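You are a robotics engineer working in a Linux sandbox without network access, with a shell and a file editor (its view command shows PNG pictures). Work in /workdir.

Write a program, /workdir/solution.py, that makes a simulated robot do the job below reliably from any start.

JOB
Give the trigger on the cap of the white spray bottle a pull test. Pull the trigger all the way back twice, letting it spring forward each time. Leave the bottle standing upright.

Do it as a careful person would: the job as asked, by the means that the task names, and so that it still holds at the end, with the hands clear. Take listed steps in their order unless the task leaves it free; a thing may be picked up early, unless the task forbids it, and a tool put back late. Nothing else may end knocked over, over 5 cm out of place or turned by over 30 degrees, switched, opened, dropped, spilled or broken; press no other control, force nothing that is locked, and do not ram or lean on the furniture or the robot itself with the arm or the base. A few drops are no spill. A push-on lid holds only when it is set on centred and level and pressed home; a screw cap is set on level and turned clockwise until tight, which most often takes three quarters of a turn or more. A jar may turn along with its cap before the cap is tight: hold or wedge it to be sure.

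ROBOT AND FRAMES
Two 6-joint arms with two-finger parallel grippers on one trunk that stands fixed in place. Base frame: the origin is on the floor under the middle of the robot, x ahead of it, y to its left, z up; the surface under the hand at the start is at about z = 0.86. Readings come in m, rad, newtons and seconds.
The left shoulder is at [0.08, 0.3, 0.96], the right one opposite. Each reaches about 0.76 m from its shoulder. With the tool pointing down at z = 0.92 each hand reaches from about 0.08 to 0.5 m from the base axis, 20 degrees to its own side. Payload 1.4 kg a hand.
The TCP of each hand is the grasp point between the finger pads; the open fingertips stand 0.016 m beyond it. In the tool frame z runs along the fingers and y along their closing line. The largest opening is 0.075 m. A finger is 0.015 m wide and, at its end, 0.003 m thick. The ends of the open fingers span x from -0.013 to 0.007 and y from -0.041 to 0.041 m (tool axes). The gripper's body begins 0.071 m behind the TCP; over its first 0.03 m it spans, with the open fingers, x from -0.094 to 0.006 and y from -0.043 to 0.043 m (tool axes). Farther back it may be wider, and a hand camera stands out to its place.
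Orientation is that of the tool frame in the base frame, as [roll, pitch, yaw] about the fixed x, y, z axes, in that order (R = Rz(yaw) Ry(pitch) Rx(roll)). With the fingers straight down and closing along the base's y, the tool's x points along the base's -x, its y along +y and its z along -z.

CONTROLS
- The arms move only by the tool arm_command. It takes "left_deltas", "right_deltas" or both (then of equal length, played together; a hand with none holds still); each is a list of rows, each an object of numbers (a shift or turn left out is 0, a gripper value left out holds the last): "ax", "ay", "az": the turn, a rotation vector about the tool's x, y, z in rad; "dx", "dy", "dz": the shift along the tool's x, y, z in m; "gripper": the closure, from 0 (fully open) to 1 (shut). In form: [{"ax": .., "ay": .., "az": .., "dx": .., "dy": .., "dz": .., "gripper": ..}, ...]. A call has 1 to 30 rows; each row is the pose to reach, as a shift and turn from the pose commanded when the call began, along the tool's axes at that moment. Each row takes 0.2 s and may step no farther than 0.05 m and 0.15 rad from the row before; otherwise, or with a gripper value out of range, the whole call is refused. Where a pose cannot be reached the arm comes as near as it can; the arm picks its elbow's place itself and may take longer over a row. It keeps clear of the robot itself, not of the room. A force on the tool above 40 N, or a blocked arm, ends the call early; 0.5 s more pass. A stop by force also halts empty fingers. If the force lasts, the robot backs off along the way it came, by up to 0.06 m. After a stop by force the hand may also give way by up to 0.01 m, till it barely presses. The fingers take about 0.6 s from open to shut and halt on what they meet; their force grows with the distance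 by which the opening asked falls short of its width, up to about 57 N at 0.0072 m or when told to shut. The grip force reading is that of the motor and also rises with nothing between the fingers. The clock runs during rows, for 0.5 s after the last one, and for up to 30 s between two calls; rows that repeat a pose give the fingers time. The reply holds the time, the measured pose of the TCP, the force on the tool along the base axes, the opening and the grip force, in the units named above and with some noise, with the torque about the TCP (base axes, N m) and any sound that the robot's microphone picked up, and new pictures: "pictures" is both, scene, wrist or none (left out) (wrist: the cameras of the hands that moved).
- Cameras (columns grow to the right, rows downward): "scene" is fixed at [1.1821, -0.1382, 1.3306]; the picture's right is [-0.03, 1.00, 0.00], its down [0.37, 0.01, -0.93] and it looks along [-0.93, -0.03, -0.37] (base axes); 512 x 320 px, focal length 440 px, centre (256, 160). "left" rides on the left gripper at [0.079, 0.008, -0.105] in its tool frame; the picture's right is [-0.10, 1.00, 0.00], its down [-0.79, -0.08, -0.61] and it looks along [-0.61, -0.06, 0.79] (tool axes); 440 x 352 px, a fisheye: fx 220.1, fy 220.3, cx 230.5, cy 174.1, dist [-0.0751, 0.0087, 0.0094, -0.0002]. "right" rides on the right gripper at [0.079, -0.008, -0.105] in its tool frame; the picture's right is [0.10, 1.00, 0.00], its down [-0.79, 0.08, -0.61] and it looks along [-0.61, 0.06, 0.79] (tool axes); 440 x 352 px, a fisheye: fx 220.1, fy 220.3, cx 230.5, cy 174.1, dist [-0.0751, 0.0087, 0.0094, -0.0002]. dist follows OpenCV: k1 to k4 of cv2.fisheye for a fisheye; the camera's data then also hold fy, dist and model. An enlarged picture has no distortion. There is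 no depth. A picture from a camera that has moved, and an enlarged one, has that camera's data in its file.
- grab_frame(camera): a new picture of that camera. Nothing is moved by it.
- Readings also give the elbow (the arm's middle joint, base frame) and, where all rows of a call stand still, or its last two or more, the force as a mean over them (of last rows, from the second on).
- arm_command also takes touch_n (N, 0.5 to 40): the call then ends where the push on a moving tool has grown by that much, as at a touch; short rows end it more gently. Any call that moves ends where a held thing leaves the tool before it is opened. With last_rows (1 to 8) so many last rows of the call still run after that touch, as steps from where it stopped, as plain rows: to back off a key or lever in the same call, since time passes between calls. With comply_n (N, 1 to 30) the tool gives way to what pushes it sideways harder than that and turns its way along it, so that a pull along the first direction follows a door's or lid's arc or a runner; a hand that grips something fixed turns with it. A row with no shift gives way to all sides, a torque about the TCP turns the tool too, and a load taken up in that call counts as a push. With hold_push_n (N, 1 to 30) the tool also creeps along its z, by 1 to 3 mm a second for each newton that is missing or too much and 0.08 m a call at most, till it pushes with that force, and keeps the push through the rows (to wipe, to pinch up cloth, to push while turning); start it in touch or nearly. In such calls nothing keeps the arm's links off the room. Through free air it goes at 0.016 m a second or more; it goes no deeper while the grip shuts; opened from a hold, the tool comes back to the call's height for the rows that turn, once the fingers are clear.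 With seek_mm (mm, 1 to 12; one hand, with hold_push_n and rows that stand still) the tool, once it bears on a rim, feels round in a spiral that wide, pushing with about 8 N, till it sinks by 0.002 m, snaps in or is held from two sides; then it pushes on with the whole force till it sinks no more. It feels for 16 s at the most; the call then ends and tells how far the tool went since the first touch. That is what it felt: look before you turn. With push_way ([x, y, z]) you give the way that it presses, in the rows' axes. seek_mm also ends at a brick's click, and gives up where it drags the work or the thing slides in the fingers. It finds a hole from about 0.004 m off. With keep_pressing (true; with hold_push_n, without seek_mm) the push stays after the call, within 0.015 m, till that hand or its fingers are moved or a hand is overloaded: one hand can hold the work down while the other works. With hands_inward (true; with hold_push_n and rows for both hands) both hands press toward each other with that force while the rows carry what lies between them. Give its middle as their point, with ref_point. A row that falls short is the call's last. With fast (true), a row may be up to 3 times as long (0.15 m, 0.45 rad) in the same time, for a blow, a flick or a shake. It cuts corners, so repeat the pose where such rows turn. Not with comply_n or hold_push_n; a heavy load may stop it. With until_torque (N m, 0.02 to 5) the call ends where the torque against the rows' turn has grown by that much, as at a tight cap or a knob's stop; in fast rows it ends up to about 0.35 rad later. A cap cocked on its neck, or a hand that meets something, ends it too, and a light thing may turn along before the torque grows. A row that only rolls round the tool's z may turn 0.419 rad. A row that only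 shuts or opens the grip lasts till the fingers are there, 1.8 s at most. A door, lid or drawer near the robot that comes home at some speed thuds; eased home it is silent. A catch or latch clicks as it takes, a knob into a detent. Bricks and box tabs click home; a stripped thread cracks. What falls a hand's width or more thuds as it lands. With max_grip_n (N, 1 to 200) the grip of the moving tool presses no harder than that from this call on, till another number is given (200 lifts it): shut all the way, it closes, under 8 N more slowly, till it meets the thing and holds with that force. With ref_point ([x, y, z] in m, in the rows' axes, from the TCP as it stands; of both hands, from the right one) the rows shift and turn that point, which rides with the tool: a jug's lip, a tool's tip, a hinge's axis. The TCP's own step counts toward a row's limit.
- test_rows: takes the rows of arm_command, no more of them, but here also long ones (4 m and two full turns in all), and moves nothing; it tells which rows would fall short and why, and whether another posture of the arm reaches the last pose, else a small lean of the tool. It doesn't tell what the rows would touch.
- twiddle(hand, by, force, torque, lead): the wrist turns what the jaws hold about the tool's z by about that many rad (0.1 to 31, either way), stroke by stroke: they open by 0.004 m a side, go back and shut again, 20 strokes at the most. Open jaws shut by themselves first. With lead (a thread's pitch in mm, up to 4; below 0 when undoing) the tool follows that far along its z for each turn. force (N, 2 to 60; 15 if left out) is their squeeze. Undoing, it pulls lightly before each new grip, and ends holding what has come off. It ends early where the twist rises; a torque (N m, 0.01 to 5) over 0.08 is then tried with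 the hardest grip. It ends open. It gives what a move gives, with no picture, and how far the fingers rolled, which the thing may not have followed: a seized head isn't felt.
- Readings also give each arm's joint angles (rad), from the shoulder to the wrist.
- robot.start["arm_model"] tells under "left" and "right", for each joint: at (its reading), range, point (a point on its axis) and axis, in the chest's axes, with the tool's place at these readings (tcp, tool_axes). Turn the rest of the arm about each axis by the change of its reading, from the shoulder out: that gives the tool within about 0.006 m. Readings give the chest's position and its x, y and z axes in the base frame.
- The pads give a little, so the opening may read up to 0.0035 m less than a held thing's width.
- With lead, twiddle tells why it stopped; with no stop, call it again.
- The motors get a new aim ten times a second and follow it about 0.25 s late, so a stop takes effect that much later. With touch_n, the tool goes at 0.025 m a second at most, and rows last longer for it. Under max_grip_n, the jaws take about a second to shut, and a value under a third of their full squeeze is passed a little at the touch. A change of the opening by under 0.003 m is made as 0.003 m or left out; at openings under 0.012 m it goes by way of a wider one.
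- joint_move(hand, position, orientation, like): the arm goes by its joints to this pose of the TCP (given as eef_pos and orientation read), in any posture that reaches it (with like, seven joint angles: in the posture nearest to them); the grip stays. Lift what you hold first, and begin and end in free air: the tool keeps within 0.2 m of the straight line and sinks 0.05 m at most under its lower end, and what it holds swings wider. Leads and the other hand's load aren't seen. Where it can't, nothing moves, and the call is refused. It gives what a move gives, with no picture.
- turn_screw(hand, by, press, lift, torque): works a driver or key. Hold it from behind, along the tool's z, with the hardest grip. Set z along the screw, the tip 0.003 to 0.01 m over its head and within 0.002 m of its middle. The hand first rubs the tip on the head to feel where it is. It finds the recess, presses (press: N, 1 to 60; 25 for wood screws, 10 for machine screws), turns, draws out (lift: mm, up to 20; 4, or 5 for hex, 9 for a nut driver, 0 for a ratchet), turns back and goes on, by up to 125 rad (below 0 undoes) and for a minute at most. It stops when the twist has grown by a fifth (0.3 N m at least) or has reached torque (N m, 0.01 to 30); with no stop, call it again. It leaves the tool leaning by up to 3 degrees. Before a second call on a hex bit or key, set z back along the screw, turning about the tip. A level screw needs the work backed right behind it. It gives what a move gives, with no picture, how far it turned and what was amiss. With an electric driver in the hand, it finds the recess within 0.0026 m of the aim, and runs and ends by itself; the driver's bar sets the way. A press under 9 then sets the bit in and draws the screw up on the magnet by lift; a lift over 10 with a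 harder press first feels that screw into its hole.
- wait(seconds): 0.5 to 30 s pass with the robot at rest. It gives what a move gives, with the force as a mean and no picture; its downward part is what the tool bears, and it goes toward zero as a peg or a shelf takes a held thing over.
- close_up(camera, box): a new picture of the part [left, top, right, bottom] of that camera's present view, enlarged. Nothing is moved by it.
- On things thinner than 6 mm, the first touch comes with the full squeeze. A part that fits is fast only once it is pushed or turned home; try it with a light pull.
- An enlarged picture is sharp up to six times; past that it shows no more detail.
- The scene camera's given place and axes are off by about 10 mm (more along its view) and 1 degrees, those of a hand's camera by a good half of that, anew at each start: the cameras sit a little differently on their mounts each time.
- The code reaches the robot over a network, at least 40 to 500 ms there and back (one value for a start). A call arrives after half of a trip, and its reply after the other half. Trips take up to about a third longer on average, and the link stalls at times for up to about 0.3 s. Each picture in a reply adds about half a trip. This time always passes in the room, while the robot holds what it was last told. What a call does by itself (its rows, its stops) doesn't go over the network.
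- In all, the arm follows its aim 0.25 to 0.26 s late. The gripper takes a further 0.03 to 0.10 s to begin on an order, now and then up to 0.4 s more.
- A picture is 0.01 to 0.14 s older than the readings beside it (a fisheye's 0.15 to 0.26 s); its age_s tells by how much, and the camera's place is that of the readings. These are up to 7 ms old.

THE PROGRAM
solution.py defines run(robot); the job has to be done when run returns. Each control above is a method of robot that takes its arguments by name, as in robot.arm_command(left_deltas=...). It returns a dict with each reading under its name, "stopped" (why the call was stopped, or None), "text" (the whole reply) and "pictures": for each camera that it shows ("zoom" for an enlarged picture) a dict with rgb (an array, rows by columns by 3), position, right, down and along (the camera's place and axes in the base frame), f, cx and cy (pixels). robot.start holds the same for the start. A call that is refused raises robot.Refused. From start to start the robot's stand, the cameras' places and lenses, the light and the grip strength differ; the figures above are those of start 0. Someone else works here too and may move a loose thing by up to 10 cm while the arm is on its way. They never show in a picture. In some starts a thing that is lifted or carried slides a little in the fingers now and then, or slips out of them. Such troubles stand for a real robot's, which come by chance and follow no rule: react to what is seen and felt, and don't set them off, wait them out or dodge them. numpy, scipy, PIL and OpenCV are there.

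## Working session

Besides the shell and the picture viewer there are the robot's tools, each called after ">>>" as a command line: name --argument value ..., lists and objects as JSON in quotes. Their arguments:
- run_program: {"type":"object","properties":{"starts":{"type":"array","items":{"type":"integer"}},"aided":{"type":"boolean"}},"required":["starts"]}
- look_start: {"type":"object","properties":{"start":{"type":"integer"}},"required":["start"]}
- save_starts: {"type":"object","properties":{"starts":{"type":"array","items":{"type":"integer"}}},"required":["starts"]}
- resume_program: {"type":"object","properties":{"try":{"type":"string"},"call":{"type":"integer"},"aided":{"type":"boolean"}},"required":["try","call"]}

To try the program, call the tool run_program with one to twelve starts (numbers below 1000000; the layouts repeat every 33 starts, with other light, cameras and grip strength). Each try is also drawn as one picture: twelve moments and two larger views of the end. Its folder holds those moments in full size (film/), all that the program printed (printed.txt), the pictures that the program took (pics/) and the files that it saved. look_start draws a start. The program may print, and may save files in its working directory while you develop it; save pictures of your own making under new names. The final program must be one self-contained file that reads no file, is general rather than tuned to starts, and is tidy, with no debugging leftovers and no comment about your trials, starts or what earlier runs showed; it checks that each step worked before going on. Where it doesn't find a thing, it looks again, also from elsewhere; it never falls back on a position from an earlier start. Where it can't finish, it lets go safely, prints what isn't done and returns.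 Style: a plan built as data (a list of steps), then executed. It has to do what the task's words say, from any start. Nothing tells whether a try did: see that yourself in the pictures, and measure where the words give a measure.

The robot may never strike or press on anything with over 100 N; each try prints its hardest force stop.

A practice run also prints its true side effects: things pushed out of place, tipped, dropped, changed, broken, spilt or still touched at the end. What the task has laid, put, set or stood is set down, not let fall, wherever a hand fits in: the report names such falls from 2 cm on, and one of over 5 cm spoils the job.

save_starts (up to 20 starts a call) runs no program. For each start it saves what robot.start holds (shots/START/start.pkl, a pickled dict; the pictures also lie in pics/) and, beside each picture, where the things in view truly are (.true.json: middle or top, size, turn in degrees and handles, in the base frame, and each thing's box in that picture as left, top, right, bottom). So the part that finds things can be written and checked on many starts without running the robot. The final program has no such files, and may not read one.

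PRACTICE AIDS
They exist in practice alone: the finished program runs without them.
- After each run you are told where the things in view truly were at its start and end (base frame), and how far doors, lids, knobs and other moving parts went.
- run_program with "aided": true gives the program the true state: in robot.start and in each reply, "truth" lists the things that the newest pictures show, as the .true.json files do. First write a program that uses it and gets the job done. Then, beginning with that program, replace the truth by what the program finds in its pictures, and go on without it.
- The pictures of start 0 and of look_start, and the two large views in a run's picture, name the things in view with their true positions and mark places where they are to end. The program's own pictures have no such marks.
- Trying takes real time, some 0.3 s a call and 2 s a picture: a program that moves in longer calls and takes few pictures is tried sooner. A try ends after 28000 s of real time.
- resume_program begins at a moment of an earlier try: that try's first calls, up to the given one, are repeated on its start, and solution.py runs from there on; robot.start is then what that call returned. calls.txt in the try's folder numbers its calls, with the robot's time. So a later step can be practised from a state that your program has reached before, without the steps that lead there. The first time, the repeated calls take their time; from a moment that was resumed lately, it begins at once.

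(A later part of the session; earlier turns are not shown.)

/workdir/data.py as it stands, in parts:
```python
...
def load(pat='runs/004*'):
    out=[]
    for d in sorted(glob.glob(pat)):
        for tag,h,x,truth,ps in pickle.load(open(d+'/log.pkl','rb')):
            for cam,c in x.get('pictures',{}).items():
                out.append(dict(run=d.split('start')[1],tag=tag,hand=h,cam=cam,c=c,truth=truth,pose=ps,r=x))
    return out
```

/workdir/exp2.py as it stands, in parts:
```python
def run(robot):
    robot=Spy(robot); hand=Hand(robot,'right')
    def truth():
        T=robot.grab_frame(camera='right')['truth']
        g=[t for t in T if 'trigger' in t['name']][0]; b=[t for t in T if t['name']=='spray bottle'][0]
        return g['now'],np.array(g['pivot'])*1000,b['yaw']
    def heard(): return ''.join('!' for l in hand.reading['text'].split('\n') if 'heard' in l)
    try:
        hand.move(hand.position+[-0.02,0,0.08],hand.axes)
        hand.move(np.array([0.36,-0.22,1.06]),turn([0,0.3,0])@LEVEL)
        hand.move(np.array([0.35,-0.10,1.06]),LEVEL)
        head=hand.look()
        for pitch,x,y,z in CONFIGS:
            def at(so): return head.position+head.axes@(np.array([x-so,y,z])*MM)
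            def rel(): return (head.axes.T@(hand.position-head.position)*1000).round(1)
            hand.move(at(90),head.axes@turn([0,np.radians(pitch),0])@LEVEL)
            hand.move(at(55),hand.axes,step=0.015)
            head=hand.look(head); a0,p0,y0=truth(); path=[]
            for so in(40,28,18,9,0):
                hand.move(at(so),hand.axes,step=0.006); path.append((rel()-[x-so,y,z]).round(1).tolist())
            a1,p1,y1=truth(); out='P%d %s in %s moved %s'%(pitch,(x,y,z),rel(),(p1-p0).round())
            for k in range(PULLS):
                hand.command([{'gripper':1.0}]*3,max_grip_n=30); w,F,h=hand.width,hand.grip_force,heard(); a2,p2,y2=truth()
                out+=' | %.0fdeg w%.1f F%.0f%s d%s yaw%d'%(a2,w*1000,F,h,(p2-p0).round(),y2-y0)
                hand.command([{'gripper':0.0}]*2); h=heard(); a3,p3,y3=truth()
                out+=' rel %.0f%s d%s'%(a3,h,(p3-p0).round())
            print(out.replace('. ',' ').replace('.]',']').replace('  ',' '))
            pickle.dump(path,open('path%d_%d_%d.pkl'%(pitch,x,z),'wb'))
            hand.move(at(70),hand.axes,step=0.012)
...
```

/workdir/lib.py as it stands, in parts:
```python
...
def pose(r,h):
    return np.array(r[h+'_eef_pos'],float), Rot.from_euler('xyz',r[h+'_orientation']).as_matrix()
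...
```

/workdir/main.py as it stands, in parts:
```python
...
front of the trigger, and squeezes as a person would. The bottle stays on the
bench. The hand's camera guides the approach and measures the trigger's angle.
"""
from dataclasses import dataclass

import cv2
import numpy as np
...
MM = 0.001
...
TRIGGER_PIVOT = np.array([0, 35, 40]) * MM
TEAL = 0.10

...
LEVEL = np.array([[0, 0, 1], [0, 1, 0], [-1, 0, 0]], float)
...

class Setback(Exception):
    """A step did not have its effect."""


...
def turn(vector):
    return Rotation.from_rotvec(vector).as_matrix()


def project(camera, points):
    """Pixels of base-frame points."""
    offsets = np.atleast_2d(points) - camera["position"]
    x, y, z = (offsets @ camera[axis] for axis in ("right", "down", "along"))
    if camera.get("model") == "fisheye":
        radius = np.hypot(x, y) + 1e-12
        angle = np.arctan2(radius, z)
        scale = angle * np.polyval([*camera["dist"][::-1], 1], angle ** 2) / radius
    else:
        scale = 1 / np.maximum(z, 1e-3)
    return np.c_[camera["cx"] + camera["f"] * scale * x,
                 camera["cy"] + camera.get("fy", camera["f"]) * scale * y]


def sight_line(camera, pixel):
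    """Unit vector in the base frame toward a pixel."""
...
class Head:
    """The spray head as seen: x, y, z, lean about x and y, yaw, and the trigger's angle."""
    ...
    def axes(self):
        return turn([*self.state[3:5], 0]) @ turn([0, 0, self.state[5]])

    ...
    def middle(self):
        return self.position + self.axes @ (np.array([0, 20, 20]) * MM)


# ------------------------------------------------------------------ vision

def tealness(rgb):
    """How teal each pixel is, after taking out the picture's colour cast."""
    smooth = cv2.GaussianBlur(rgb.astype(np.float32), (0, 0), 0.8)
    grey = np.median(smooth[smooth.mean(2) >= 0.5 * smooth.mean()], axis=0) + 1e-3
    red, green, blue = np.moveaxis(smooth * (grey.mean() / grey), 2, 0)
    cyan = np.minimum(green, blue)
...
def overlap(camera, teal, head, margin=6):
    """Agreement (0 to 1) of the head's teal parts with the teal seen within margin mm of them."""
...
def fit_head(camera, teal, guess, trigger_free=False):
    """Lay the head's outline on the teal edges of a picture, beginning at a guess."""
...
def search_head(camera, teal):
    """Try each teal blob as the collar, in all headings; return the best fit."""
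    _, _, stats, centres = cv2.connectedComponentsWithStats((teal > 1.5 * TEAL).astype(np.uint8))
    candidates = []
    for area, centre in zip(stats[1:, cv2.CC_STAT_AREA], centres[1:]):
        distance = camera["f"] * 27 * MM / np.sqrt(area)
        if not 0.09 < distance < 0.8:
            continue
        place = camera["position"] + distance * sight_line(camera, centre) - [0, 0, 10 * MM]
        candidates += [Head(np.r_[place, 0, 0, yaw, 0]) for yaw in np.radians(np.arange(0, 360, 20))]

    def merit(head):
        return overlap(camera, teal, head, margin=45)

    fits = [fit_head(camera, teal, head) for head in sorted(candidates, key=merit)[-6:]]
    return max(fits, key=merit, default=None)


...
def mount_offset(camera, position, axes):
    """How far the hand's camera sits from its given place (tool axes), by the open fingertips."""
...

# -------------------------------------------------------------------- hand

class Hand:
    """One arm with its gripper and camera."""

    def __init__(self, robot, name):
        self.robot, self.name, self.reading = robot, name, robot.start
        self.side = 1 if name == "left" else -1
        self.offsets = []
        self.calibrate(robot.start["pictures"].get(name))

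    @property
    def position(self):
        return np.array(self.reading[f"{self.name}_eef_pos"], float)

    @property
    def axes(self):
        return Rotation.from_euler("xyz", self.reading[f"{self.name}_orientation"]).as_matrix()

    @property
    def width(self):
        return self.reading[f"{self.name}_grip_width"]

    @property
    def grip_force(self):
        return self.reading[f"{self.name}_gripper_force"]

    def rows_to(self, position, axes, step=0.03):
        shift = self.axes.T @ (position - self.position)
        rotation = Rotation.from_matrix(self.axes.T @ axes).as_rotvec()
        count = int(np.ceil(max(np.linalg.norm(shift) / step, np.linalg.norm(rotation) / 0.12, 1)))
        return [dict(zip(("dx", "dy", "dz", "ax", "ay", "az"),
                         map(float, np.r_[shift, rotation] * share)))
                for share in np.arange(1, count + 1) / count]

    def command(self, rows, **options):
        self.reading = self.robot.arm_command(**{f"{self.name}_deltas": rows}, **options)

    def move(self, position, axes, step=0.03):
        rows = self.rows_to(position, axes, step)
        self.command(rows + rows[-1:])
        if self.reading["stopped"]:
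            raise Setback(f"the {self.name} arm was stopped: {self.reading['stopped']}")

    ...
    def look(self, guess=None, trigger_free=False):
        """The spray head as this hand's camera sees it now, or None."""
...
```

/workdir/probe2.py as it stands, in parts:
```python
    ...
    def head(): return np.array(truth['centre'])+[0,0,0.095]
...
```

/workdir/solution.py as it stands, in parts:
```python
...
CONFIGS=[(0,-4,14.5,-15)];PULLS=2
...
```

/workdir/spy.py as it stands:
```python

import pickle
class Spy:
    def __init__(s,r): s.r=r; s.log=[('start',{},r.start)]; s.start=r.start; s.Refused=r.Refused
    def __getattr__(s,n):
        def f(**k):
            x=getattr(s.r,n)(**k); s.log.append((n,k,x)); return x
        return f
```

>>> run_program --starts '[28]' --aided true

```text
start 28: the program ran to its end; ended at 29 s after 25 calls; force stops 0; side effects: none; picture: runs/006_start28/film.png
truly, at the start (base frame, m): spray bottle trigger middle [0.59, -0.011, 1.085], turned to -0.0 degrees (shut 0.0, open 20.0); spray bottle middle [0.59, -0.047, 0.995], turned -90.0 degrees; new carriage bolt middle [0.74, 0.473, 0.868], turned -90.0 degrees; new carriage bolt middle [0.74, 0.507, 0.868], turned -90.0 degrees; start button middle [0.787, -0.195, 0.926], slid to -0.0 (shut 0.0, open 0.003); top supply drawer middle [0.602, 0.601, 0.713], slid to 0.0 (shut 0.0, open 0.36); new carriage bolt middle [0.74, 0.541, 0.868], turned -90.0 degrees; new carriage bolt middle [0.74, 0.575, 0.868], turned -90.0 degrees
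truly, at the end (base frame, m): spray bottle trigger middle [0.592, -0.007, 1.085], turned to -0.0 degrees (shut 0.0, open 20.0); spray bottle middle [0.591, -0.044, 0.995], turned -93.0 degrees; start button middle [0.787, -0.195, 0.926], slid to -0.0 (shut 0.0, open 0.003); stop button middle [0.787, -0.255, 0.935], slid to 0.0 (shut 0.0, open 0.005); second hold-down clamp middle [0.882, -0.055, 0.948], turned to 0.0 degrees (shut 0.0, open 90.0); router power switch middle [0.85, -0.195, 0.932], turned to 0.0 degrees (shut 0.0, open 90.0); new carriage bolt middle [0.74, 0.473, 0.868], turned -90.0 degrees; new carriage bolt middle [0.74, 0.507, 0.868], turned -90.0 degrees; top supply drawer middle [0.602, 0.601, 0.713], slid to 0.0 (shut 0.0, open 0.36); program dial middle [0.85, -0.249, 0.932], turned to 0.0 degrees (shut 0.0, open 90.0); new carriage bolt middle [0.74, 0.541, 0.868], turned -90.0 degrees; new carriage bolt middle [0.74, 0.575, 0.868], turned -90.0 degrees
truly, parts that move: spray bottle trigger turns from 0 (shut) to 20 (open) degrees: -0 at the start, -0 to 20 on the way, -0 at the end; start button slides from 0 (shut) to 3 (open) mm: -0 at the start, -0 to -0 on the way, -0 at the end; top supply drawer slides from 0 (shut) to 360 (open) mm: 0 at the start, 0 to 0 on the way, 0 at the end; stop button slides from 0 (shut) to 5 (open) mm: 0 at the start, 0 to 0 on the way, 0 at the end; second hold-down clamp turns from 0 (shut) to 90 (open) degrees: 0 at the start, 0 to 0 on the way, 0 at the end; router power switch turns from 0 (shut) to 90 (open) degrees: 0 at the start, 0 to 0 on the way, 0 at the end; program dial turns from 0 (shut) to 90 (open) degrees: 0 at the start, 0 to 0 on the way, 0 at the end
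P0 (-4, 14.5, -15) in [ -4.4 14.4 -15 ] moved [0 0 0] | 20deg w50.0 F28! d[2 1 0] yaw-2 rel -0 d[2 3 0] | 20deg w49.7 F29! d[3 4 0] yaw-4 rel -0 d[2 4 0]
```

```bash
cd /workdir; python -c "
import pickle;print(pickle.load(open('runs/006_start28/path0_-4_-15.pkl','rb')))"; (cat main.py spy.py; echo 'CONFIGS=[(0,-4,14,-12),(0,-4,14,-18),(0,-4,14,-21),(0,-4,14,-24),(0,-9,14,-15),(0,-9,14,-20),(0,0,14,-15),(0,0,14,-19),(0,4,14,-21),(-15,-3,14,-8),(-15,-3,14,-12),(-15,-3,14,-16),(-15,-3,14,-20),(-15,2,14,-12),(-15,-8,14,-12)];PULLS=1'; cat exp2.py) > solution.py
```

```text
[[0.3, -0.1, 1.1], [0.3, -0.2, 0.6], [-0.4, -0.1, -0.3], [0.4, 0.0, 0.4], [-0.4, -0.1, 0.0]]
```

>>> run_program --starts '[15]' --aided true

```text
start 15: the program crashed; ended at 246 s after 202 calls; force stops 0; side effects: spray bottle was pushed out of place; picture: runs/007_start15/film.png
truly, at the start (base frame, m): spray bottle trigger middle [0.59, -0.011, 1.085], turned to -0.0 degrees (shut 0.0, open 20.0); spray bottle middle [0.59, -0.047, 0.995], turned -90.0 degrees; new carriage bolt middle [0.74, 0.473, 0.868], turned -90.0 degrees; new carriage bolt middle [0.74, 0.507, 0.868], turned -90.0 degrees; start button middle [0.787, -0.195, 0.926], slid to -0.0 (shut 0.0, open 0.003); top supply drawer middle [0.602, 0.601, 0.713], slid to 0.0 (shut 0.0, open 0.36); new carriage bolt middle [0.74, 0.541, 0.868], turned -90.0 degrees; new carriage bolt middle [0.74, 0.575, 0.868], turned -90.0 degrees
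truly, at the end (base frame, m): spray bottle trigger middle [0.636, 0.034, 1.085], turned to -0.0 degrees (shut 0.0, open 20.0); spray bottle middle [0.608, 0.01, 0.995], turned -140.0 degrees; second hold-down clamp middle [0.882, -0.055, 0.948], turned to 0.0 degrees (shut 0.0, open 90.0); start button middle [0.787, -0.195, 0.926], slid to -0.0 (shut 0.0, open 0.003); router power switch middle [0.85, -0.195, 0.932], turned to 0.0 degrees (shut 0.0, open 90.0); program dial middle [0.85, -0.249, 0.932], turned to 0.0 degrees (shut 0.0, open 90.0); new carriage bolt middle [0.74, 0.507, 0.868], turned -90.0 degrees; top supply drawer middle [0.602, 0.601, 0.713], slid to 0.0 (shut 0.0, open 0.36); new carriage bolt middle [0.74, 0.541, 0.868], turned -90.0 degrees; new carriage bolt middle [0.74, 0.575, 0.868], turned -90.0 degrees
truly, parts that move: spray bottle trigger turns from 0 (shut) to 20 (open) degrees: -0 at the start, -0 to 20 on the way, -0 at the end; start button slides from 0 (shut) to 3 (open) mm: -0 at the start, -0 to -0 on the way, -0 at the end; top supply drawer slides from 0 (shut) to 360 (open) mm: 0 at the start, 0 to 0 on the way, 0 at the end; stop button slides from 0 (shut) to 5 (open) mm: 0 at the start, 0 to 0 on the way, 0 at the end; second hold-down clamp turns from 0 (shut) to 90 (open) degrees: 0 at the start, 0 to 0 on the way, 0 at the end; router power switch turns from 0 (shut) to 90 (open) degrees: 0 at the start, 0 to 0 on the way, 0 at the end; program dial turns from 0 (shut) to 90 (open) degrees: 0 at the start, 0 to 0 on the way, 0 at the end; first hold-down clamp turns from 0 (shut) to 90 (open) degrees: 0 at the start, 0 to 0 on the way, 0 at the end
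P0 (-4, 14, -12) in [ -4.6 14.9 -13.1] moved [1 0 0] | 20deg w52.1 F26! d[2 2 0] yaw-1 rel -0 d[1 2 0]
P0 (-4, 14, -18) in [ -4.5 14.2 -18 ] moved [0 0 0] | 20deg w49.8 F27! d[4 1 0] yaw-2 rel -0 d[2 4 0]
P0 (-4, 14, -21) in [ -3.8 14.1 -20.7] moved [0 0 0] | 20deg w42.4 F27! d[10 2 1] yaw-8 rel -0 d[7 5 0]
P0 (-4, 14, -24) in [ -3.5 13.7 -22.7] moved [0 0 0] | -0deg w30.8 F28! d[16 8 0] yaw-20 rel -0 d[13 6 0]
P0 (-9, 14, -15) in [ -9.1 14.9 -16 ] moved [ 5 -2 0] | -0deg w30.8 F26! d[15 11 0] yaw-7 rel -0 d[6 8 0]
P0 (-9, 14, -20) in [ -8.3 14.6 -20.4] moved [0 0 0] | -0deg w30.4 F26! d[12 6 0] yaw-9 rel -0 d[10 5 0]
P0 (0, 14, -15) in [ -4.1 14.9 -18.7] moved [ 1 -1 0] | 20deg w44.5 F26! d[11 0 0] yaw-7 rel -0 d[8 3 0]
P0 (0, 14, -19) in [ -0.4 14.7 -27.9] moved [0 0 0] | -0deg w32.7 F26! d[14 3 0] yaw-13 rel -0 d[11 3 0]
P0 (4, 14, -21) in [ -4.8  8.8 -30.9] moved [0 0 0] | -0deg w30.8 F26 d[4 5 0] yaw0 rel -0 d[-1 1 0]
P-15 (-3, 14, -8) in [-14.9  3.2 -12 ] moved [0 0 0] | -0deg w32.5 F27 d[3 6 0] yaw0 rel -0 d[-3 2 0]
P-15 (-3, 14, -12) in [-19.4  1.1 -0.9] moved [0 0 0] | -0deg w31.9 F28 d[4 4 0] yaw0 rel -0 d[-4 2 0]
P-15 (-3, 14, -16) in [-12.5  8.7 -15.6] moved [0 0 0] | -0deg w29.8 F27 d[8 5 0] yaw-2 rel -0 d[4 4 0]
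Traceback (most recent call last):
  File "solution.py", line 355, in run
    hand.move(at(so),hand.axes,step=0.006); path.append((rel()-[x-so,y,z]).round(1).tolist())
              ~~^^^^
  File "solution.py", line 349, in at
    def at(so): return head.position+head.axes@(np.array([x-so,y,z])*MM)
                       ^^^^^^^^^^^^^
AttributeError: 'NoneType' object has no attribute 'position'
```

```bash
cd /workdir; python - <<'E'
s=open('exp2.py').read()
s=s.replace("for pitch,x,y,z in CONFIGS:","for pitch,skew,x,y,z in CONFIGS:\n            S=turn([0,0,np.radians(skew)])")
s=s.replace("head.position+head.axes@(np.array([x-so,y,z])*MM)","head.position+head.axes@S@(np.array([x-so,y,z])*MM)")
s=s.replace("(head.axes.T@(hand.position","(S.T@head.axes.T@(hand.position")
s=s.replace("hand.move(at(90),head.axes@turn([0,np.radians(pitch),0])@LEVEL)","head=hand.look(head); hand.move(at(85),head.axes@S@turn([0,np.radians(pitch),0])@LEVEL)")
s=s.replace("'P%d %s in %s moved %s'%(pitch,","'P%d S%d %s in %s moved %s'%(pitch,skew,")
s=s.replace("Hand(robot,'right')","Hand(robot,NAME)").replace("camera='right'","camera=NAME").replace("-0.22,1.06","0.22*hand.side,1.06").replace("-0.10,1.06","0.06*hand.side,1.06")
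open('exp2.py','w').write(s)
E
(cat main.py spy.py; echo 'NAME="left";CONFIGS=[(0,-12,-3,14.5,-14),(0,-12,-3,14.5,-11),(0,-12,-3,14.5,-8),(0,-12,-3,14.5,-18),(0,-12,-8,14.5,-14),(0,-12,2,14.5,-14),(0,-12,-8,14.5,-8),(0,-18,-3,14.5,-14),(0,-18,-3,14.5,-8),(0,-18,-3,14.5,-21),(0,-18,-8,14.5,-18),(0,-12,-3,14.5,-21),(0,-12,-8,14.5,-18)];PULLS=1'; cat exp2.py) > solution.py
```

```text
(no output)
```

>>> run_program --starts '[12]' --aided true

```text
start 12: the program ran to its end; ended at 256 s after 239 calls; force stops 0; side effects: none; picture: runs/008_start12/film.png
truly, at the start (base frame, m): spray bottle trigger middle [0.54, -0.011, 1.085], turned to -0.0 degrees (shut 0.0, open 20.0); spray bottle middle [0.54, -0.047, 0.995], turned -90.0 degrees; new carriage bolt middle [0.69, 0.473, 0.868], turned -90.0 degrees; new carriage bolt middle [0.69, 0.507, 0.868], turned -90.0 degrees; start button middle [0.737, -0.195, 0.926], slid to -0.0 (shut 0.0, open 0.003); new carriage bolt middle [0.69, 0.541, 0.868], turned -90.0 degrees; top supply drawer middle [0.552, 0.601, 0.713], slid to 0.0 (shut 0.0, open 0.36); new carriage bolt middle [0.69, 0.575, 0.868], turned -90.0 degrees; program dial middle [0.8, -0.249, 0.932], turned to 0.0 degrees (shut 0.0, open 90.0); router power switch middle [0.8, -0.195, 0.932], turned to 0.0 degrees (shut 0.0, open 90.0); oil tin middle [0.82, 0.445, 0.89], turned -90.0 degrees
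truly, at the end (base frame, m): spray bottle trigger middle [0.577, -0.005, 1.085], turned to -0.0 degrees (shut 0.0, open 20.0); spray bottle middle [0.568, -0.041, 0.995], turned -106.0 degrees; second hold-down clamp middle [0.832, -0.055, 0.948], turned to 0.0 degrees (shut 0.0, open 90.0)
truly, parts that move: spray bottle trigger turns from 0 (shut) to 20 (open) degrees: -0 at the start, -0 to 20 on the way, -0 at the end; start button slides from 0 (shut) to 3 (open) mm: -0 at the start, -0 to -0 on the way, -0 at the end; top supply drawer slides from 0 (shut) to 360 (open) mm: 0 at the start, 0 to 0 on the way, 0 at the end; program dial turns from 0 (shut) to 90 (open) degrees: 0 at the start, 0 to 0 on the way, 0 at the end; router power switch turns from 0 (shut) to 90 (open) degrees: 0 at the start, 0 to 0 on the way, 0 at the end; stop button slides from 0 (shut) to 5 (open) mm: 0 at the start, 0 to 0 on the way, 0 at the end; second hold-down clamp turns from 0 (shut) to 90 (open) degrees: 0 at the start, 0 to 0 on the way, 0 at the end; first clamp stud slides from 0 (shut) to 3 (open) mm: 0 at the start, 0 to 0 on the way, 0 at the end
P0 S-12 (-3, 14.5, -14) in [ -3  14 -14.1] moved [0 0 0] | 20deg w51.1 F27! d[-1 2 0] yaw1 rel -0 d[3 1 0]
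P0 S-12 (-3, 14.5, -11) in [ -3.5 14.7 -10.7] moved [0 0 0] | 20deg w51.8 F28! d[-1 2 0] yaw1 rel -0 d[3 2 0]
P0 S-12 (-3, 14.5, -8) in [-4.2 14.6 -8.7] moved [0 0 0] | 20deg w52.7 F29! d[0 1 0] yaw2 rel -0 d[ 2 -1 0]
P0 S-12 (-3, 14.5, -18) in [ -3.9 15.1 -18 ] moved [0 0 0] | 20deg w49.1 F29! d[0 2 0] yaw2 rel -0 d[3 0 0]
P0 S-12 (-8, 14.5, -14) in [ -7.8 14.3 -14.2] moved [0 0 0] | 20deg w48.8 F29! d[0 3 0] yaw2 rel -0 d[2 2 0]
P0 S-12 (2, 14.5, -14) in [ 2.9 15.6 -14.1] moved [0 0 0] | 20deg w51.8 F28! d[-1 3 0] yaw2 rel -0 d[0 0 0]
P0 S-12 (-8, 14.5, -8) in [-8.5 13.3 -8.6] moved [0 0 0] | 20deg w50.9 F27! d[0 2 0] yaw1 rel -0 d[3 1 0]
P0 S-18 (-3, 14.5, -14) in [ -3  13.8 -13.8] moved [0 0 0] | 20deg w50.6 F28! d[-2 2 0] yaw3 rel -0 d[3 1 0]
P0 S-18 (-3, 14.5, -8) in [-3 14.2 -7.9] moved [0 0 0] | 20deg w52.2 F30! d[-2 2 0] yaw3 rel -0 d[-1 0 0]
P0 S-18 (-3, 14.5, -21) in [ -2.8 14.5 -21.7] moved [0 0 0] | 20deg w44.8 F28! d[-1 3 0] yaw5 rel -0 d[6 0 0]
P0 S-18 (-8, 14.5, -18) in [ -8.4 13.1 -18.1] moved [0 0 0] | 20deg w47.2 F26! d[-2 3 0] yaw3 rel -0 d[ 4 -1 0]
P0 S-12 (-3, 14.5, -21) in [ -2.3 13.8 -20.2] moved [0 0 0] | 20deg w48.6 F30! d[0 3 0] yaw1 rel -0 d[3 1 0]
P0 S-12 (-8, 14.5, -18) in [ -8.1 14.6 -19.2] moved [0 0 0] | 20deg w41.8 F30! d[0 1 1] yaw5 rel -0 d[5 0 0]
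```

```bash
cd /workdir; python - <<'E'
s=open('main.py').read()
s=s[:s.index('# -------------------------------------------------------------------- hand')]
s=s.replace('''bench. The hand's camera guides the approach and measures the trigger's angle.
''','''bench. The hand's camera guides the approach and checks that the trigger has
sprung forward; the jaws feel its rear stop.
''')
s=s.replace("from dataclasses import dataclass\n","from dataclasses import dataclass\nfrom typing import Callable, NamedTuple\n")
a=s.index('TEAL = 0.10'); b=s.index('class Setback')
s=s[:a]+'''COLLAR_ABOVE_FOOT = 0.208
BENCH_HEIGHT = 0.86
TEAL = 0.10  # least tealness of the collar, trigger and nozzle

# The gripper. Held level, it points along the base's x with its camera underneath.
OPENING = 0.075
FINGERTIPS = np.array([[6, -39.3, 16], [6, 39.3, 16]]) * MM
LEVEL = np.array([[0, 0, 1], [0, 1, 0], [-1, 0, 0]], float)

# The grip. The fingers are wedges, so the hand comes in askew: the trigger then lies
# deep on the tall part of one finger while the other stays under the shroud's tail.
GRIP_SKEW = np.radians(13)
GRIP_POINT = np.array([-3, 14.5, -11.5]) * MM  # from the head's origin: ahead, nozzleward, up
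FAR, NEAR = 0.12, 0.055  # stand-offs for moving sideways and for lining up
SLIDE_IN = (0.040, 0.029, 0.019, 0.009, 0.0)
SLIDE_OUT = (0.012, 0.025, 0.040, NEAR)
SQUEEZES = (25, 34, 43)  # N, raised until the trigger gives no more
PULLED_WIDTH = (0.038, 0.057)  # narrower is the bare neck, wider a trigger hardly moved

# Poses short of the bench's edge, for the left hand: x, y, z, heading, pitch.
READY = (0.36, 0.30, 1.06, 0.0, 0.3)
LOOKOUTS = (
    (0.35, 0.05, 1.06, 0.0, 0.0),
    (0.34, -0.02, 1.04, -0.3, 0.0),
    (0.35, 0.16, 1.06, -0.3, 0.0),
    (0.36, 0.26, 1.06, 0.2, 0.0),
)
MAX_SETBACKS = 6


'''+s[b:]
s=s.replace('''def project(camera, points):''','''def angle_between(axes, other):
    return np.degrees(Rotation.from_matrix(axes.T @ other).magnitude())


def project(camera, points):''')
s=s.replace('''        return self.position + self.axes @ (np.array([0, 20, 20]) * MM)
''','''        return self.position + self.axes @ (np.array([0, 20, 20]) * MM)

    def grip_pose(self, stand_off=0.0):
        """TCP pose round neck and trigger, coming from the robot's side, drawn back by stand_off."""
        nozzle_side = 1 if self.axes[0, 0] > 0 else -1
        heading = (0 if nozzle_side > 0 else np.pi) - nozzle_side * GRIP_SKEW
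        frame = self.axes @ turn([0, 0, heading])
        point = GRIP_POINT * [1, nozzle_side, 1] - [stand_off, 0, 0]
        return self.position + frame @ point, frame @ LEVEL
''')
a=s.index("        distance = camera[\"f\"] * 27 * MM"); b=s.index("    def merit(head)")
s=s[:a]+'''        distance = camera["f"] * 27 * MM / np.sqrt(area)  # collar and stem cover about (27 mm)^2
        place = camera["position"] + distance * sight_line(camera, centre) - [0, 0, 10 * MM]
        if 0.09 < distance < 0.8 and abs(place[2] - BENCH_HEIGHT - COLLAR_ABOVE_FOOT) < 0.08:
            candidates += [Head(np.r_[place, 0, 0, yaw, 0]) for yaw in np.radians(range(0, 360, 20))]

'''+s[b:]
s+='''# -------------------------------------------------------------------- hand

class Hand:
    """One arm with its gripper and camera."""

    def __init__(self, robot, name):
        self.robot, self.name, self.reading = robot, name, robot.start
        self.side = 1 if name == "left" else -1
        self.raised = False
        self.mount_offsets = []
        self.calibrate(robot.start["pictures"][name])

    @property
    def position(self):
        return np.array(self.reading[f"{self.name}_eef_pos"], float)

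    @property
    def axes(self):
        return Rotation.from_euler("xyz", self.reading[f"{self.name}_orientation"]).as_matrix()

    @property
    def width(self):
        return self.reading[f"{self.name}_grip_width"]

    @property
    def grip_force(self):
        return self.reading[f"{self.name}_gripper_force"]

    def rows_to(self, position, axes, step):
        shift = self.axes.T @ (position - self.position)
        rotation = Rotation.from_matrix(self.axes.T @ axes).as_rotvec()
        count = int(np.ceil(max(np.linalg.norm(shift) / step, np.linalg.norm(rotation) / 0.12, 1)))
        return [dict(zip(("dx", "dy", "dz", "ax", "ay", "az"),
                         map(float, np.r_[shift, rotation] * share)))
                for share in np.arange(1, count + 1) / count]

    def command(self, rows, **options):
        self.reading = self.robot.arm_command(**{f"{self.name}_deltas": rows}, **options)

    def move(self, position, axes, step=0.03, **options):
        """Go to a pose in a straight line and settle there."""
        rows = self.rows_to(position, axes, step)
        self.command(rows + rows[-1:], **options)
        if self.reading["stopped"]:
            raise Setback(f"the {self.name} arm was stopped ({self.reading['stopped']})")

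    def reaches(self, position, axes):
        rows = self.rows_to(position, axes, 0.03)[-1:]
        return "fall short" not in self.robot.test_rows(**{f"{self.name}_deltas": rows})["text"]

    def back_away(self, distance):
        self.move(self.position - distance * self.axes[:, 2], self.axes, step=0.015)

    def go_to_station(self, station):
        """Go to one of the poses short of the bench, leaving the work area backward first."""
        x, y, z, heading, pitch = station
        if not self.raised:
            self.move(self.position + [-0.02, 0, 0.08], self.axes)
            self.raised = True
            if station != READY:
                self.go_to_station(READY)
        elif self.position[0] > x + 0.03:
            self.back_away(min(self.position[0] - x, 0.2))
        self.move(np.array([x, self.side * y, z]),
                  turn([0, 0, self.side * heading]) @ turn([0, pitch, 0]) @ LEVEL)

    def squeeze(self, force):
        self.command([{"gripper": 1.0}] * 3, max_grip_n=force)

    def open(self):
        for _ in range(3):
            self.command([{"gripper": 0.0}] * 2)
            if self.width > OPENING - 2 * MM:
                return
        raise Setback("the jaws do not open")

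    def calibrate(self, picture):
        offset = mount_offset(picture, self.position, self.axes)
        if offset is not None and self.width > OPENING - MM:
            self.mount_offsets.append(offset)

    def corrected(self, picture):
        """The picture with its camera where the fingertips show it to be."""
        offset = np.median(self.mount_offsets or [np.zeros(3)], axis=0)
        return {**picture, "position": picture["position"] + self.axes @ offset}

    def look(self, guess=None):
        """The spray head as this hand's camera sees it now, or None."""
        picture = self.robot.grab_frame(camera=self.name)["pictures"][self.name]
        self.calibrate(picture)
        view = self.corrected(picture)
        teal = tealness(view["rgb"])
        if guess is not None:
            rough = fit_head(view, teal, guess)
            head = self.look_closely(view, rough) if rough.match > 0.7 else None
            if head is not None:
                return head
        rough = search_head(view, teal)
        return self.look_closely(view, rough) if rough is not None and rough.match > 0.4 else None

    def look_closely(self, view, rough):
        """Confirm and refine a rough fit in an enlarged picture."""
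        centre = project(view, rough.middle())[0]
        half = 0.065 * view["f"] / np.linalg.norm(rough.middle() - view["position"])
        corners = np.clip([centre - half, centre + half], 0, view["rgb"].shape[1::-1])
        reply = self.robot.close_up(camera=self.name, box=[int(v) for v in corners.ravel()])
        zoom = self.corrected(reply["pictures"]["zoom"])
        head = fit_head(zoom, tealness(zoom["rgb"]), rough, trigger_free=True)
        return head if head.match > 0.75 else None


# ------------------------------------------------------------------- steps

class Job:
    """What the steps share: the working hand, the idle one and the head as last seen."""

    def __init__(self, robot):
        self.hand, self.idle_hand = Hand(robot, "left"), Hand(robot, "right")
        self.head = None

    def change_hands(self):
        self.hand.go_to_station(READY)
        self.hand, self.idle_hand = self.idle_hand, self.hand
        self.head = None

    def look(self):
        self.head = self.hand.look(self.head)
        return self.head is not None

    def search(self):
        """Look from where the hand is, then from each lookout."""
        if self.hand.raised and self.look():
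            return True
        for lookout in LOOKOUTS:
            self.hand.go_to_station(lookout)
            if self.look():
                return True
        return False


def find_bottle(job):
    if not job.search():
        job.change_hands()
        if not job.search():
            raise Setback("no upright spray bottle is in sight")


def choose_hand(job):
    """Hand over to the other arm where the grip is at the limit of this one's reach."""
    position, axes = job.head.grip_pose(-0.025)
    wrist = position - 0.17 * axes[:, 2]
    if wrist[1] * job.hand.side < 0 and not job.hand.reaches(position, axes):
        job.change_hands()
        find_bottle(job)


def line_up(job):
    """Bring the open jaws in front of neck and trigger, looking again after every move."""
    for _ in range(10):
        choose_hand(job)
        hand, head = job.hand, job.head
        position, axes = head.grip_pose(NEAR)
        miss = axes.T @ (hand.position - position)
        aside, askew = np.linalg.norm(miss[:2]), angle_between(axes, hand.axes)
        ahead = (head.position - hand.position) @ hand.axes[:, 2]
        if aside < 6 * MM and abs(miss[2]) < 10 * MM and askew < 4 and hand.mount_offsets:
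            return
        if aside < 25 * MM and miss[2] < 20 * MM and askew < 15:
            hand.move(position, axes, step=0.015)
        elif ahead < FAR - 25 * MM:
            hand.back_away(FAR - ahead)
        else:
            hand.move(*head.grip_pose(FAR))
        find_bottle(job)
    raise Setback("the jaws do not come into line with the trigger")


def straddle(job):
    """Slide the fingers past neck and trigger in short moves, watching that the bottle stays put."""
    hand, head = job.hand, job.head
    for stand_off in SLIDE_IN:
        position, axes = head.grip_pose(stand_off)
        for _ in range(3):
            hand.move(position, hand.axes, step=0.006, pictures="wrist")
            if np.all(np.abs(axes.T @ (hand.position - position)) < 3 * MM):
                break
        else:
            raise Setback("the hand strays from its line")
        view = hand.corrected(hand.reading["pictures"][hand.name])
        if overlap(view, tealness(view["rgb"]), head) < 0.3:
            raise Setback("the bottle is no longer in front of the jaws")


def pull_trigger(job):
    """Squeeze until more force moves the trigger no farther."""
    hand, before = job.hand, OPENING
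    narrowest, widest = PULLED_WIDTH
    for force in SQUEEZES:
        hand.squeeze(force)
        if hand.width < narrowest:
            raise Setback("the trigger is not between the jaws")
        if hand.width < widest and before - hand.width < 1.5 * MM:
            print(f"trigger at its rear stop: jaws {hand.width / MM:.1f} mm, {hand.grip_force:.0f} N")
            return
        before = hand.width
    raise Setback("the trigger does not come to its rear stop")


def release_trigger(job):
    job.hand.open()


def slide_out(job):
    hand = job.hand
    for stand_off in SLIDE_OUT:
        hand.move(job.head.grip_pose(stand_off)[0], hand.axes, step=0.008)


def check_trigger_forward(job):
    find_bottle(job)
    if job.head.trigger > 6:
        raise Setback(f"the trigger stays {job.head.trigger:.0f} degrees back")
    print(f"trigger forward again: {job.head.trigger:.1f} degrees")


def check_upright(job):
    job.hand.go_to_station(LOOKOUTS[0])
    find_bottle(job)
    if job.head.lean > 12:
        raise Setback(f"the bottle leans by {job.head.lean:.0f} degrees")


def clear_hand(job):
    job.hand.go_to_station(READY)


def let_go(job):
    """After a setback: open the jaws and draw them back from whatever they are near."""
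    hand = job.hand
    hand.open()
    if hand.raised and hand.position[0] > READY[0] + 0.03:
        hand.back_away(min(hand.position[0] - READY[0], 0.08))


# -------------------------------------------------------------------- plan

class Step(NamedTuple):
    name: str
    action: Callable[[Job], None]
    rewind: int = 0  # how many steps to go back after a setback; below 0 goes on


def stroke(which):
    return [
        Step(f"find the bottle for the {which} pull", find_bottle),
        Step(f"line up for the {which} pull", line_up, rewind=1),
        Step(f"straddle neck and trigger for the {which} pull", straddle, rewind=2),
        Step(f"pull the trigger back a {which} time", pull_trigger, rewind=3),
        Step(f"release the {which} pull", release_trigger),
        Step(f"slide the fingers out after the {which} pull", slide_out, rewind=-1),
        Step(f"check that the trigger sprang forward after the {which} pull", check_trigger_forward),
    ]


PLAN = [
    *stroke("first"),
    *stroke("second"),
    Step("check that the bottle stands upright", check_upright),
    Step("move the hand clear", clear_hand),
]


def attempt(robot, name, action, job):
    """Do one action and tell whether it worked."""
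    try:
        action(job)
    except (Setback, robot.Refused) as trouble:
        print(f"could not {name}: {trouble}")
        return False
    return True


def run(robot):
    job = Job(robot)
    index = setbacks = 0
    while index < len(PLAN):
        step = PLAN[index]
        if attempt(robot, step.name, step.action, job):
            index += 1
            continue
        attempt(robot, "let go", let_go, job)
        index -= step.rewind
        setbacks += 1
        if setbacks > MAX_SETBACKS:
            attempt(robot, "move the hand clear", clear_hand, job)
            print("not done: " + "; ".join(step.name for step in PLAN[index:]))
            return
    print("done: the trigger was pulled twice and the bottle stands upright")
'''
open('main.py','w').write(s)
E
cat > devtail.py <<'E'
import pickle, contextlib, io
_run=run; _look=Hand.look; _overlap=overlap; NOTES=[]
def _l(self,guess=None):
    h=_look(self,guess); NOTES.append(('look',len(self.robot.log)-1,self.name,None if h is None else (h.state,h.match),self.position,self.axes,list(self.mount_offsets))); return h
Hand.look=_l
_attempt=attempt
def attempt(robot,name,action,job):
    ok=_attempt(robot,name,action,job)
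    NOTES.append(('step',len(robot.log)-1,name,ok,job.hand.name,None if job.head is None else job.head.state,job.hand.position,job.hand.axes,list(job.hand.mount_offsets))); return ok
def run(robot):
    robot=Spy(robot); out=io.StringIO()
    try:
        with contextlib.redirect_stdout(out): _run(robot)
    finally:
        open('out.txt','w').write(out.getvalue()); pickle.dump((robot.log,NOTES),open('log.pkl','wb'))
E
cat > report.py <<'E'
import sys,glob,pickle,numpy as np,main as M
from lib import pose
def report(d,verbose):
    log,notes=pickle.load(open(d+'/log.pkl','rb')); out=open(d+'/out.txt').read().split('\n')
    looks=[n for n in notes if n[0]=='look']; steps=[n for n in notes if n[0]=='step']
    L=[n for n in looks if n[3]]
    s='%s %s looks %d/%d minmatch %.2f'%(d[5:],steps[-1][4][0],len(L),len(looks),min([n[3][1] for n in L]+[1]))
    offs=np.array(steps[-1][8])*1000; dev=np.linalg.norm(offs-np.median(offs,0),axis=1)
    s+=' cal %d/%d dev %.1f'%(len(offs),len(looks)+1,dev.max())
    ov=[];prev=0
    for n in steps:
        if n[2].startswith('straddle') and n[5] is not None:
            h=M.Head(n[5]); p,R=h.grip_pose(); s+=' err%s'%(R.T@(n[6]-p)*1000).round(1)
            for name,k,x in log[prev+1:n[1]+1]:
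                c=dict(x['pictures'][n[4]]); c['position']=c['position']+pose(x,n[4])[1]@np.median(n[8],0); ov.append(M.overlap(c,M.tealness(c['rgb']),h))
        prev=n[1]
    s+=' ov %.2f n%d'%(min(ov+[1]),len(ov))
    s+=' w'+str([round(x[steps[-1][4]+'_grip_width']*1000,1) for n,k,x in log if 'max_grip_n' in k]).replace(' ','')+' clicks %d'%sum(x['text'].count('click') for n,k,x in log)
    s+=' trig '+','.join(l.split(': ')[1].split()[0] for l in out if 'forward again' in l)+' '+' / '.join(l[:110] for l in out if l and not l.startswith('trigger'))[:400].replace(': the trigger was pulled twice and the bottle stands upright','')
    print(s)
    if verbose:
        for n in notes:
            if n[0]=='look': print('  look',n[1],n[2],n[4].round(3),None if n[3] is None else ((n[3][0][:3]*1000).round(1),np.degrees(n[3][0][3:]).round(1).tolist(),round(float(n[3][1]),2)))
            elif not n[3]: print('  FAIL',n[1],n[2])
for pat in sys.argv[1:]:
    if pat!='-v':
        for d in sorted(glob.glob('runs/'+pat)): report(d,'-v' in sys.argv)
E
cat main.py spy.py devtail.py > solution.py; python -c "import main"
```

```text
(no output)
```

>>> run_program --starts '[3,19,24,7]'

```text
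start 3: the program ran to its end; ended at 65 s after 53 calls; force stops 0; side effects: none; picture: runs/009_start3/film.png
truly, at the start (base frame, m): spray bottle trigger middle [0.59, -0.061, 1.085], turned to -0.0 degrees (shut 0.0, open 20.0); spray bottle middle [0.59, -0.097, 0.995], turned -90.0 degrees; new carriage bolt middle [0.74, 0.423, 0.868], turned -90.0 degrees; top supply drawer middle [0.602, 0.551, 0.713], slid to 0.0 (shut 0.0, open 0.36); new carriage bolt middle [0.74, 0.457, 0.868], turned -90.0 degrees; new carriage bolt middle [0.74, 0.491, 0.868], turned -90.0 degrees; start button middle [0.787, -0.245, 0.926], slid to -0.0 (shut 0.0, open 0.003); new carriage bolt middle [0.74, 0.525, 0.868], turned -90.0 degrees
truly, at the end (base frame, m): spray bottle trigger middle [0.591, -0.062, 1.085], turned to -0.0 degrees (shut 0.0, open 20.0); spray bottle middle [0.591, -0.099, 0.995], turned -90.0 degrees; stop button middle [0.787, -0.305, 0.935], slid to 0.0 (shut 0.0, open 0.005); new carriage bolt middle [0.74, 0.423, 0.868], turned -90.0 degrees; new carriage bolt middle [0.74, 0.457, 0.868], turned -90.0 degrees
truly, parts that move: spray bottle trigger turns from 0 (shut) to 20 (open) degrees: -0 at the start, -0 to 20 on the way, -0 at the end; top supply drawer slides from 0 (shut) to 360 (open) mm: 0 at the start, 0 to 0 on the way, 0 at the end; start button slides from 0 (shut) to 3 (open) mm: -0 at the start, -0 to -0 on the way, -0 at the end; stop button slides from 0 (shut) to 5 (open) mm: 0 at the start, 0 to 0 on the way, 0 at the end; second hold-down clamp turns from 0 (shut) to 90 (open) degrees: 0 at the start, 0 to 0 on the way, 0 at the end; program dial turns from 0 (shut) to 90 (open) degrees: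 0 at the start, 0 to 0 on the way, 0 at the end; first clamp stud slides from 0 (shut) to 3 (open) mm: 0 at the start, 0 to 0 on the way, 0 at the end; first hold-down clamp turns from 0 (shut) to 90 (open) degrees: 0 at the start, 0 to 0 on the way, 0 at the end

start 19: the program ran to its end; ended at 63 s after 53 calls; force stops 0; side effects: none; picture: runs/009_start19/film.png
truly, at the start (base frame, m): spray bottle trigger middle [0.64, -0.061, 1.085], turned to -0.0 degrees (shut 0.0, open 20.0); spray bottle middle [0.64, -0.097, 0.995], turned -90.0 degrees; top supply drawer middle [0.652, 0.551, 0.713], slid to 0.0 (shut 0.0, open 0.36); new carriage bolt middle [0.79, 0.423, 0.868], turned -90.0 degrees; new carriage bolt middle [0.79, 0.457, 0.868], turned -90.0 degrees; new carriage bolt middle [0.79, 0.491, 0.868], turned -90.0 degrees; new carriage bolt middle [0.79, 0.525, 0.868], turned -90.0 degrees
truly, at the end (base frame, m): spray bottle trigger middle [0.643, -0.061, 1.085], turned to -0.0 degrees (shut 0.0, open 20.0); spray bottle middle [0.642, -0.098, 0.995], turned -91.0 degrees; stop button middle [0.837, -0.305, 0.935], slid to 0.0 (shut 0.0, open 0.005)
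truly, parts that move: spray bottle trigger turns from 0 (shut) to 20 (open) degrees: -0 at the start, -0 to 20 on the way, -0 at the end; top supply drawer slides from 0 (shut) to 360 (open) mm: 0 at the start, 0 to 0 on the way, 0 at the end; stop button slides from 0 (shut) to 5 (open) mm: 0 at the start, 0 to 0 on the way, 0 at the end; second hold-down clamp turns from 0 (shut) to 90 (open) degrees: 0 at the start, 0 to 0 on the way, 0 at the end; program dial turns from 0 (shut) to 90 (open) degrees: 0 at the start, 0 to 0 on the way, 0 at the end; first clamp stud slides from 0 (shut) to 3 (open) mm: 0 at the start, 0 to 0 on the way, 0 at the end; first hold-down clamp turns from 0 (shut) to 90 (open) degrees: 0 at the start, 0 to 0 on the way, 0 at the end

start 24: the program ran to its end; ended at 70 s after 49 calls; force stops 0; side effects: none; picture: runs/009_start24/film.png
truly, at the start (base frame, m): spray bottle trigger middle [0.64, 0.039, 1.085], turned to -0.0 degrees (shut 0.0, open 20.0); spray bottle middle [0.64, 0.003, 0.995], turned -90.0 degrees; new carriage bolt middle [0.79, 0.523, 0.868], turned -90.0 degrees
truly, at the end (base frame, m): spray bottle trigger middle [0.645, 0.041, 1.085], turned to -0.0 degrees (shut 0.0, open 20.0); spray bottle middle [0.643, 0.004, 0.995], turned -93.0 degrees
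truly, parts that move: spray bottle trigger turns from 0 (shut) to 20 (open) degrees: -0 at the start, -0 to 20 on the way, -0 at the end; start button slides from 0 (shut) to 3 (open) mm: -0 at the start, -0 to -0 on the way, -0 at the end; stop button slides from 0 (shut) to 5 (open) mm: 0 at the start, 0 to 0 on the way, 0 at the end; second hold-down clamp turns from 0 (shut) to 90 (open) degrees: 0 at the start, 0 to 0 on the way, 0 at the end; router power switch turns from 0 (shut) to 90 (open) degrees: 0 at the start, 0 to 0 on the way, 0 at the end; program dial turns from 0 (shut) to 90 (open) degrees: 0 at the start, 0 to 0 on the way, 0 at the end; first clamp stud slides from 0 (shut) to 3 (open) mm: 0 at the start, 0 to 0 on the way, 0 at the end; first hold-down clamp turns from 0 (shut) to 90 (open) degrees: 0 at the start, 0 to 0 on the way, 0 at the end

start 7: the program ran to its end; ended at 82 s after 52 calls; force stops 0; side effects: none; picture: runs/009_start7/film.png
truly, at the start (base frame, m): spray bottle trigger middle [0.54, -0.011, 1.085], turned to -0.0 degrees (shut 0.0, open 20.0); spray bottle middle [0.54, -0.047, 0.995], turned -90.0 degrees; new carriage bolt middle [0.69, 0.473, 0.868], turned -90.0 degrees; stop button middle [0.737, -0.255, 0.935], slid to 0.0 (shut 0.0, open 0.005); new carriage bolt middle [0.69, 0.507, 0.868], turned -90.0 degrees; start button middle [0.737, -0.195, 0.926], slid to -0.0 (shut 0.0, open 0.003); new carriage bolt middle [0.69, 0.541, 0.868], turned -90.0 degrees; top supply drawer middle [0.552, 0.601, 0.713], slid to 0.0 (shut 0.0, open 0.36); new carriage bolt middle [0.69, 0.575, 0.868], turned -90.0 degrees; program dial middle [0.8, -0.249, 0.932], turned to 0.0 degrees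 (shut 0.0, open 90.0); router power switch middle [0.8, -0.195, 0.932], turned to 0.0 degrees (shut 0.0, open 90.0); oil tin middle [0.82, 0.445, 0.89], turned -90.0 degrees
truly, at the end (base frame, m): spray bottle trigger middle [0.54, -0.01, 1.085], turned to -0.0 degrees (shut 0.0, open 20.0); spray bottle middle [0.541, -0.047, 0.995], turned -89.0 degrees; stop button middle [0.737, -0.255, 0.935], slid to 0.0 (shut 0.0, open 0.005); new carriage bolt middle [0.69, 0.473, 0.868], turned -90.0 degrees; new carriage bolt middle [0.69, 0.507, 0.868], turned -90.0 degrees; new carriage bolt middle [0.69, 0.541, 0.868], turned -90.0 degrees
truly, parts that move: spray bottle trigger turns from 0 (shut) to 20 (open) degrees: -0 at the start, -0 to 20 on the way, -0 at the end; stop button slides from 0 (shut) to 5 (open) mm: 0 at the start, 0 to 0 on the way, 0 at the end; start button slides from 0 (shut) to 3 (open) mm: -0 at the start, -0 to -0 on the way, -0 at the end; top supply drawer slides from 0 (shut) to 360 (open) mm: 0 at the start, 0 to 0 on the way, 0 at the end; program dial turns from 0 (shut) to 90 (open) degrees: 0 at the start, 0 to 0 on the way, 0 at the end; router power switch turns from 0 (shut) to 90 (open) degrees: 0 at the start, 0 to 0 on the way, 0 at the end; second hold-down clamp turns from 0 (shut) to 90 (open) degrees: 0 at the start, 0 to 0 on the way, 0 at the end; first clamp stud slides from 0 (shut) to 3 (open) mm: 0 at the start, 0 to 0 on the way, 0 at the end
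```

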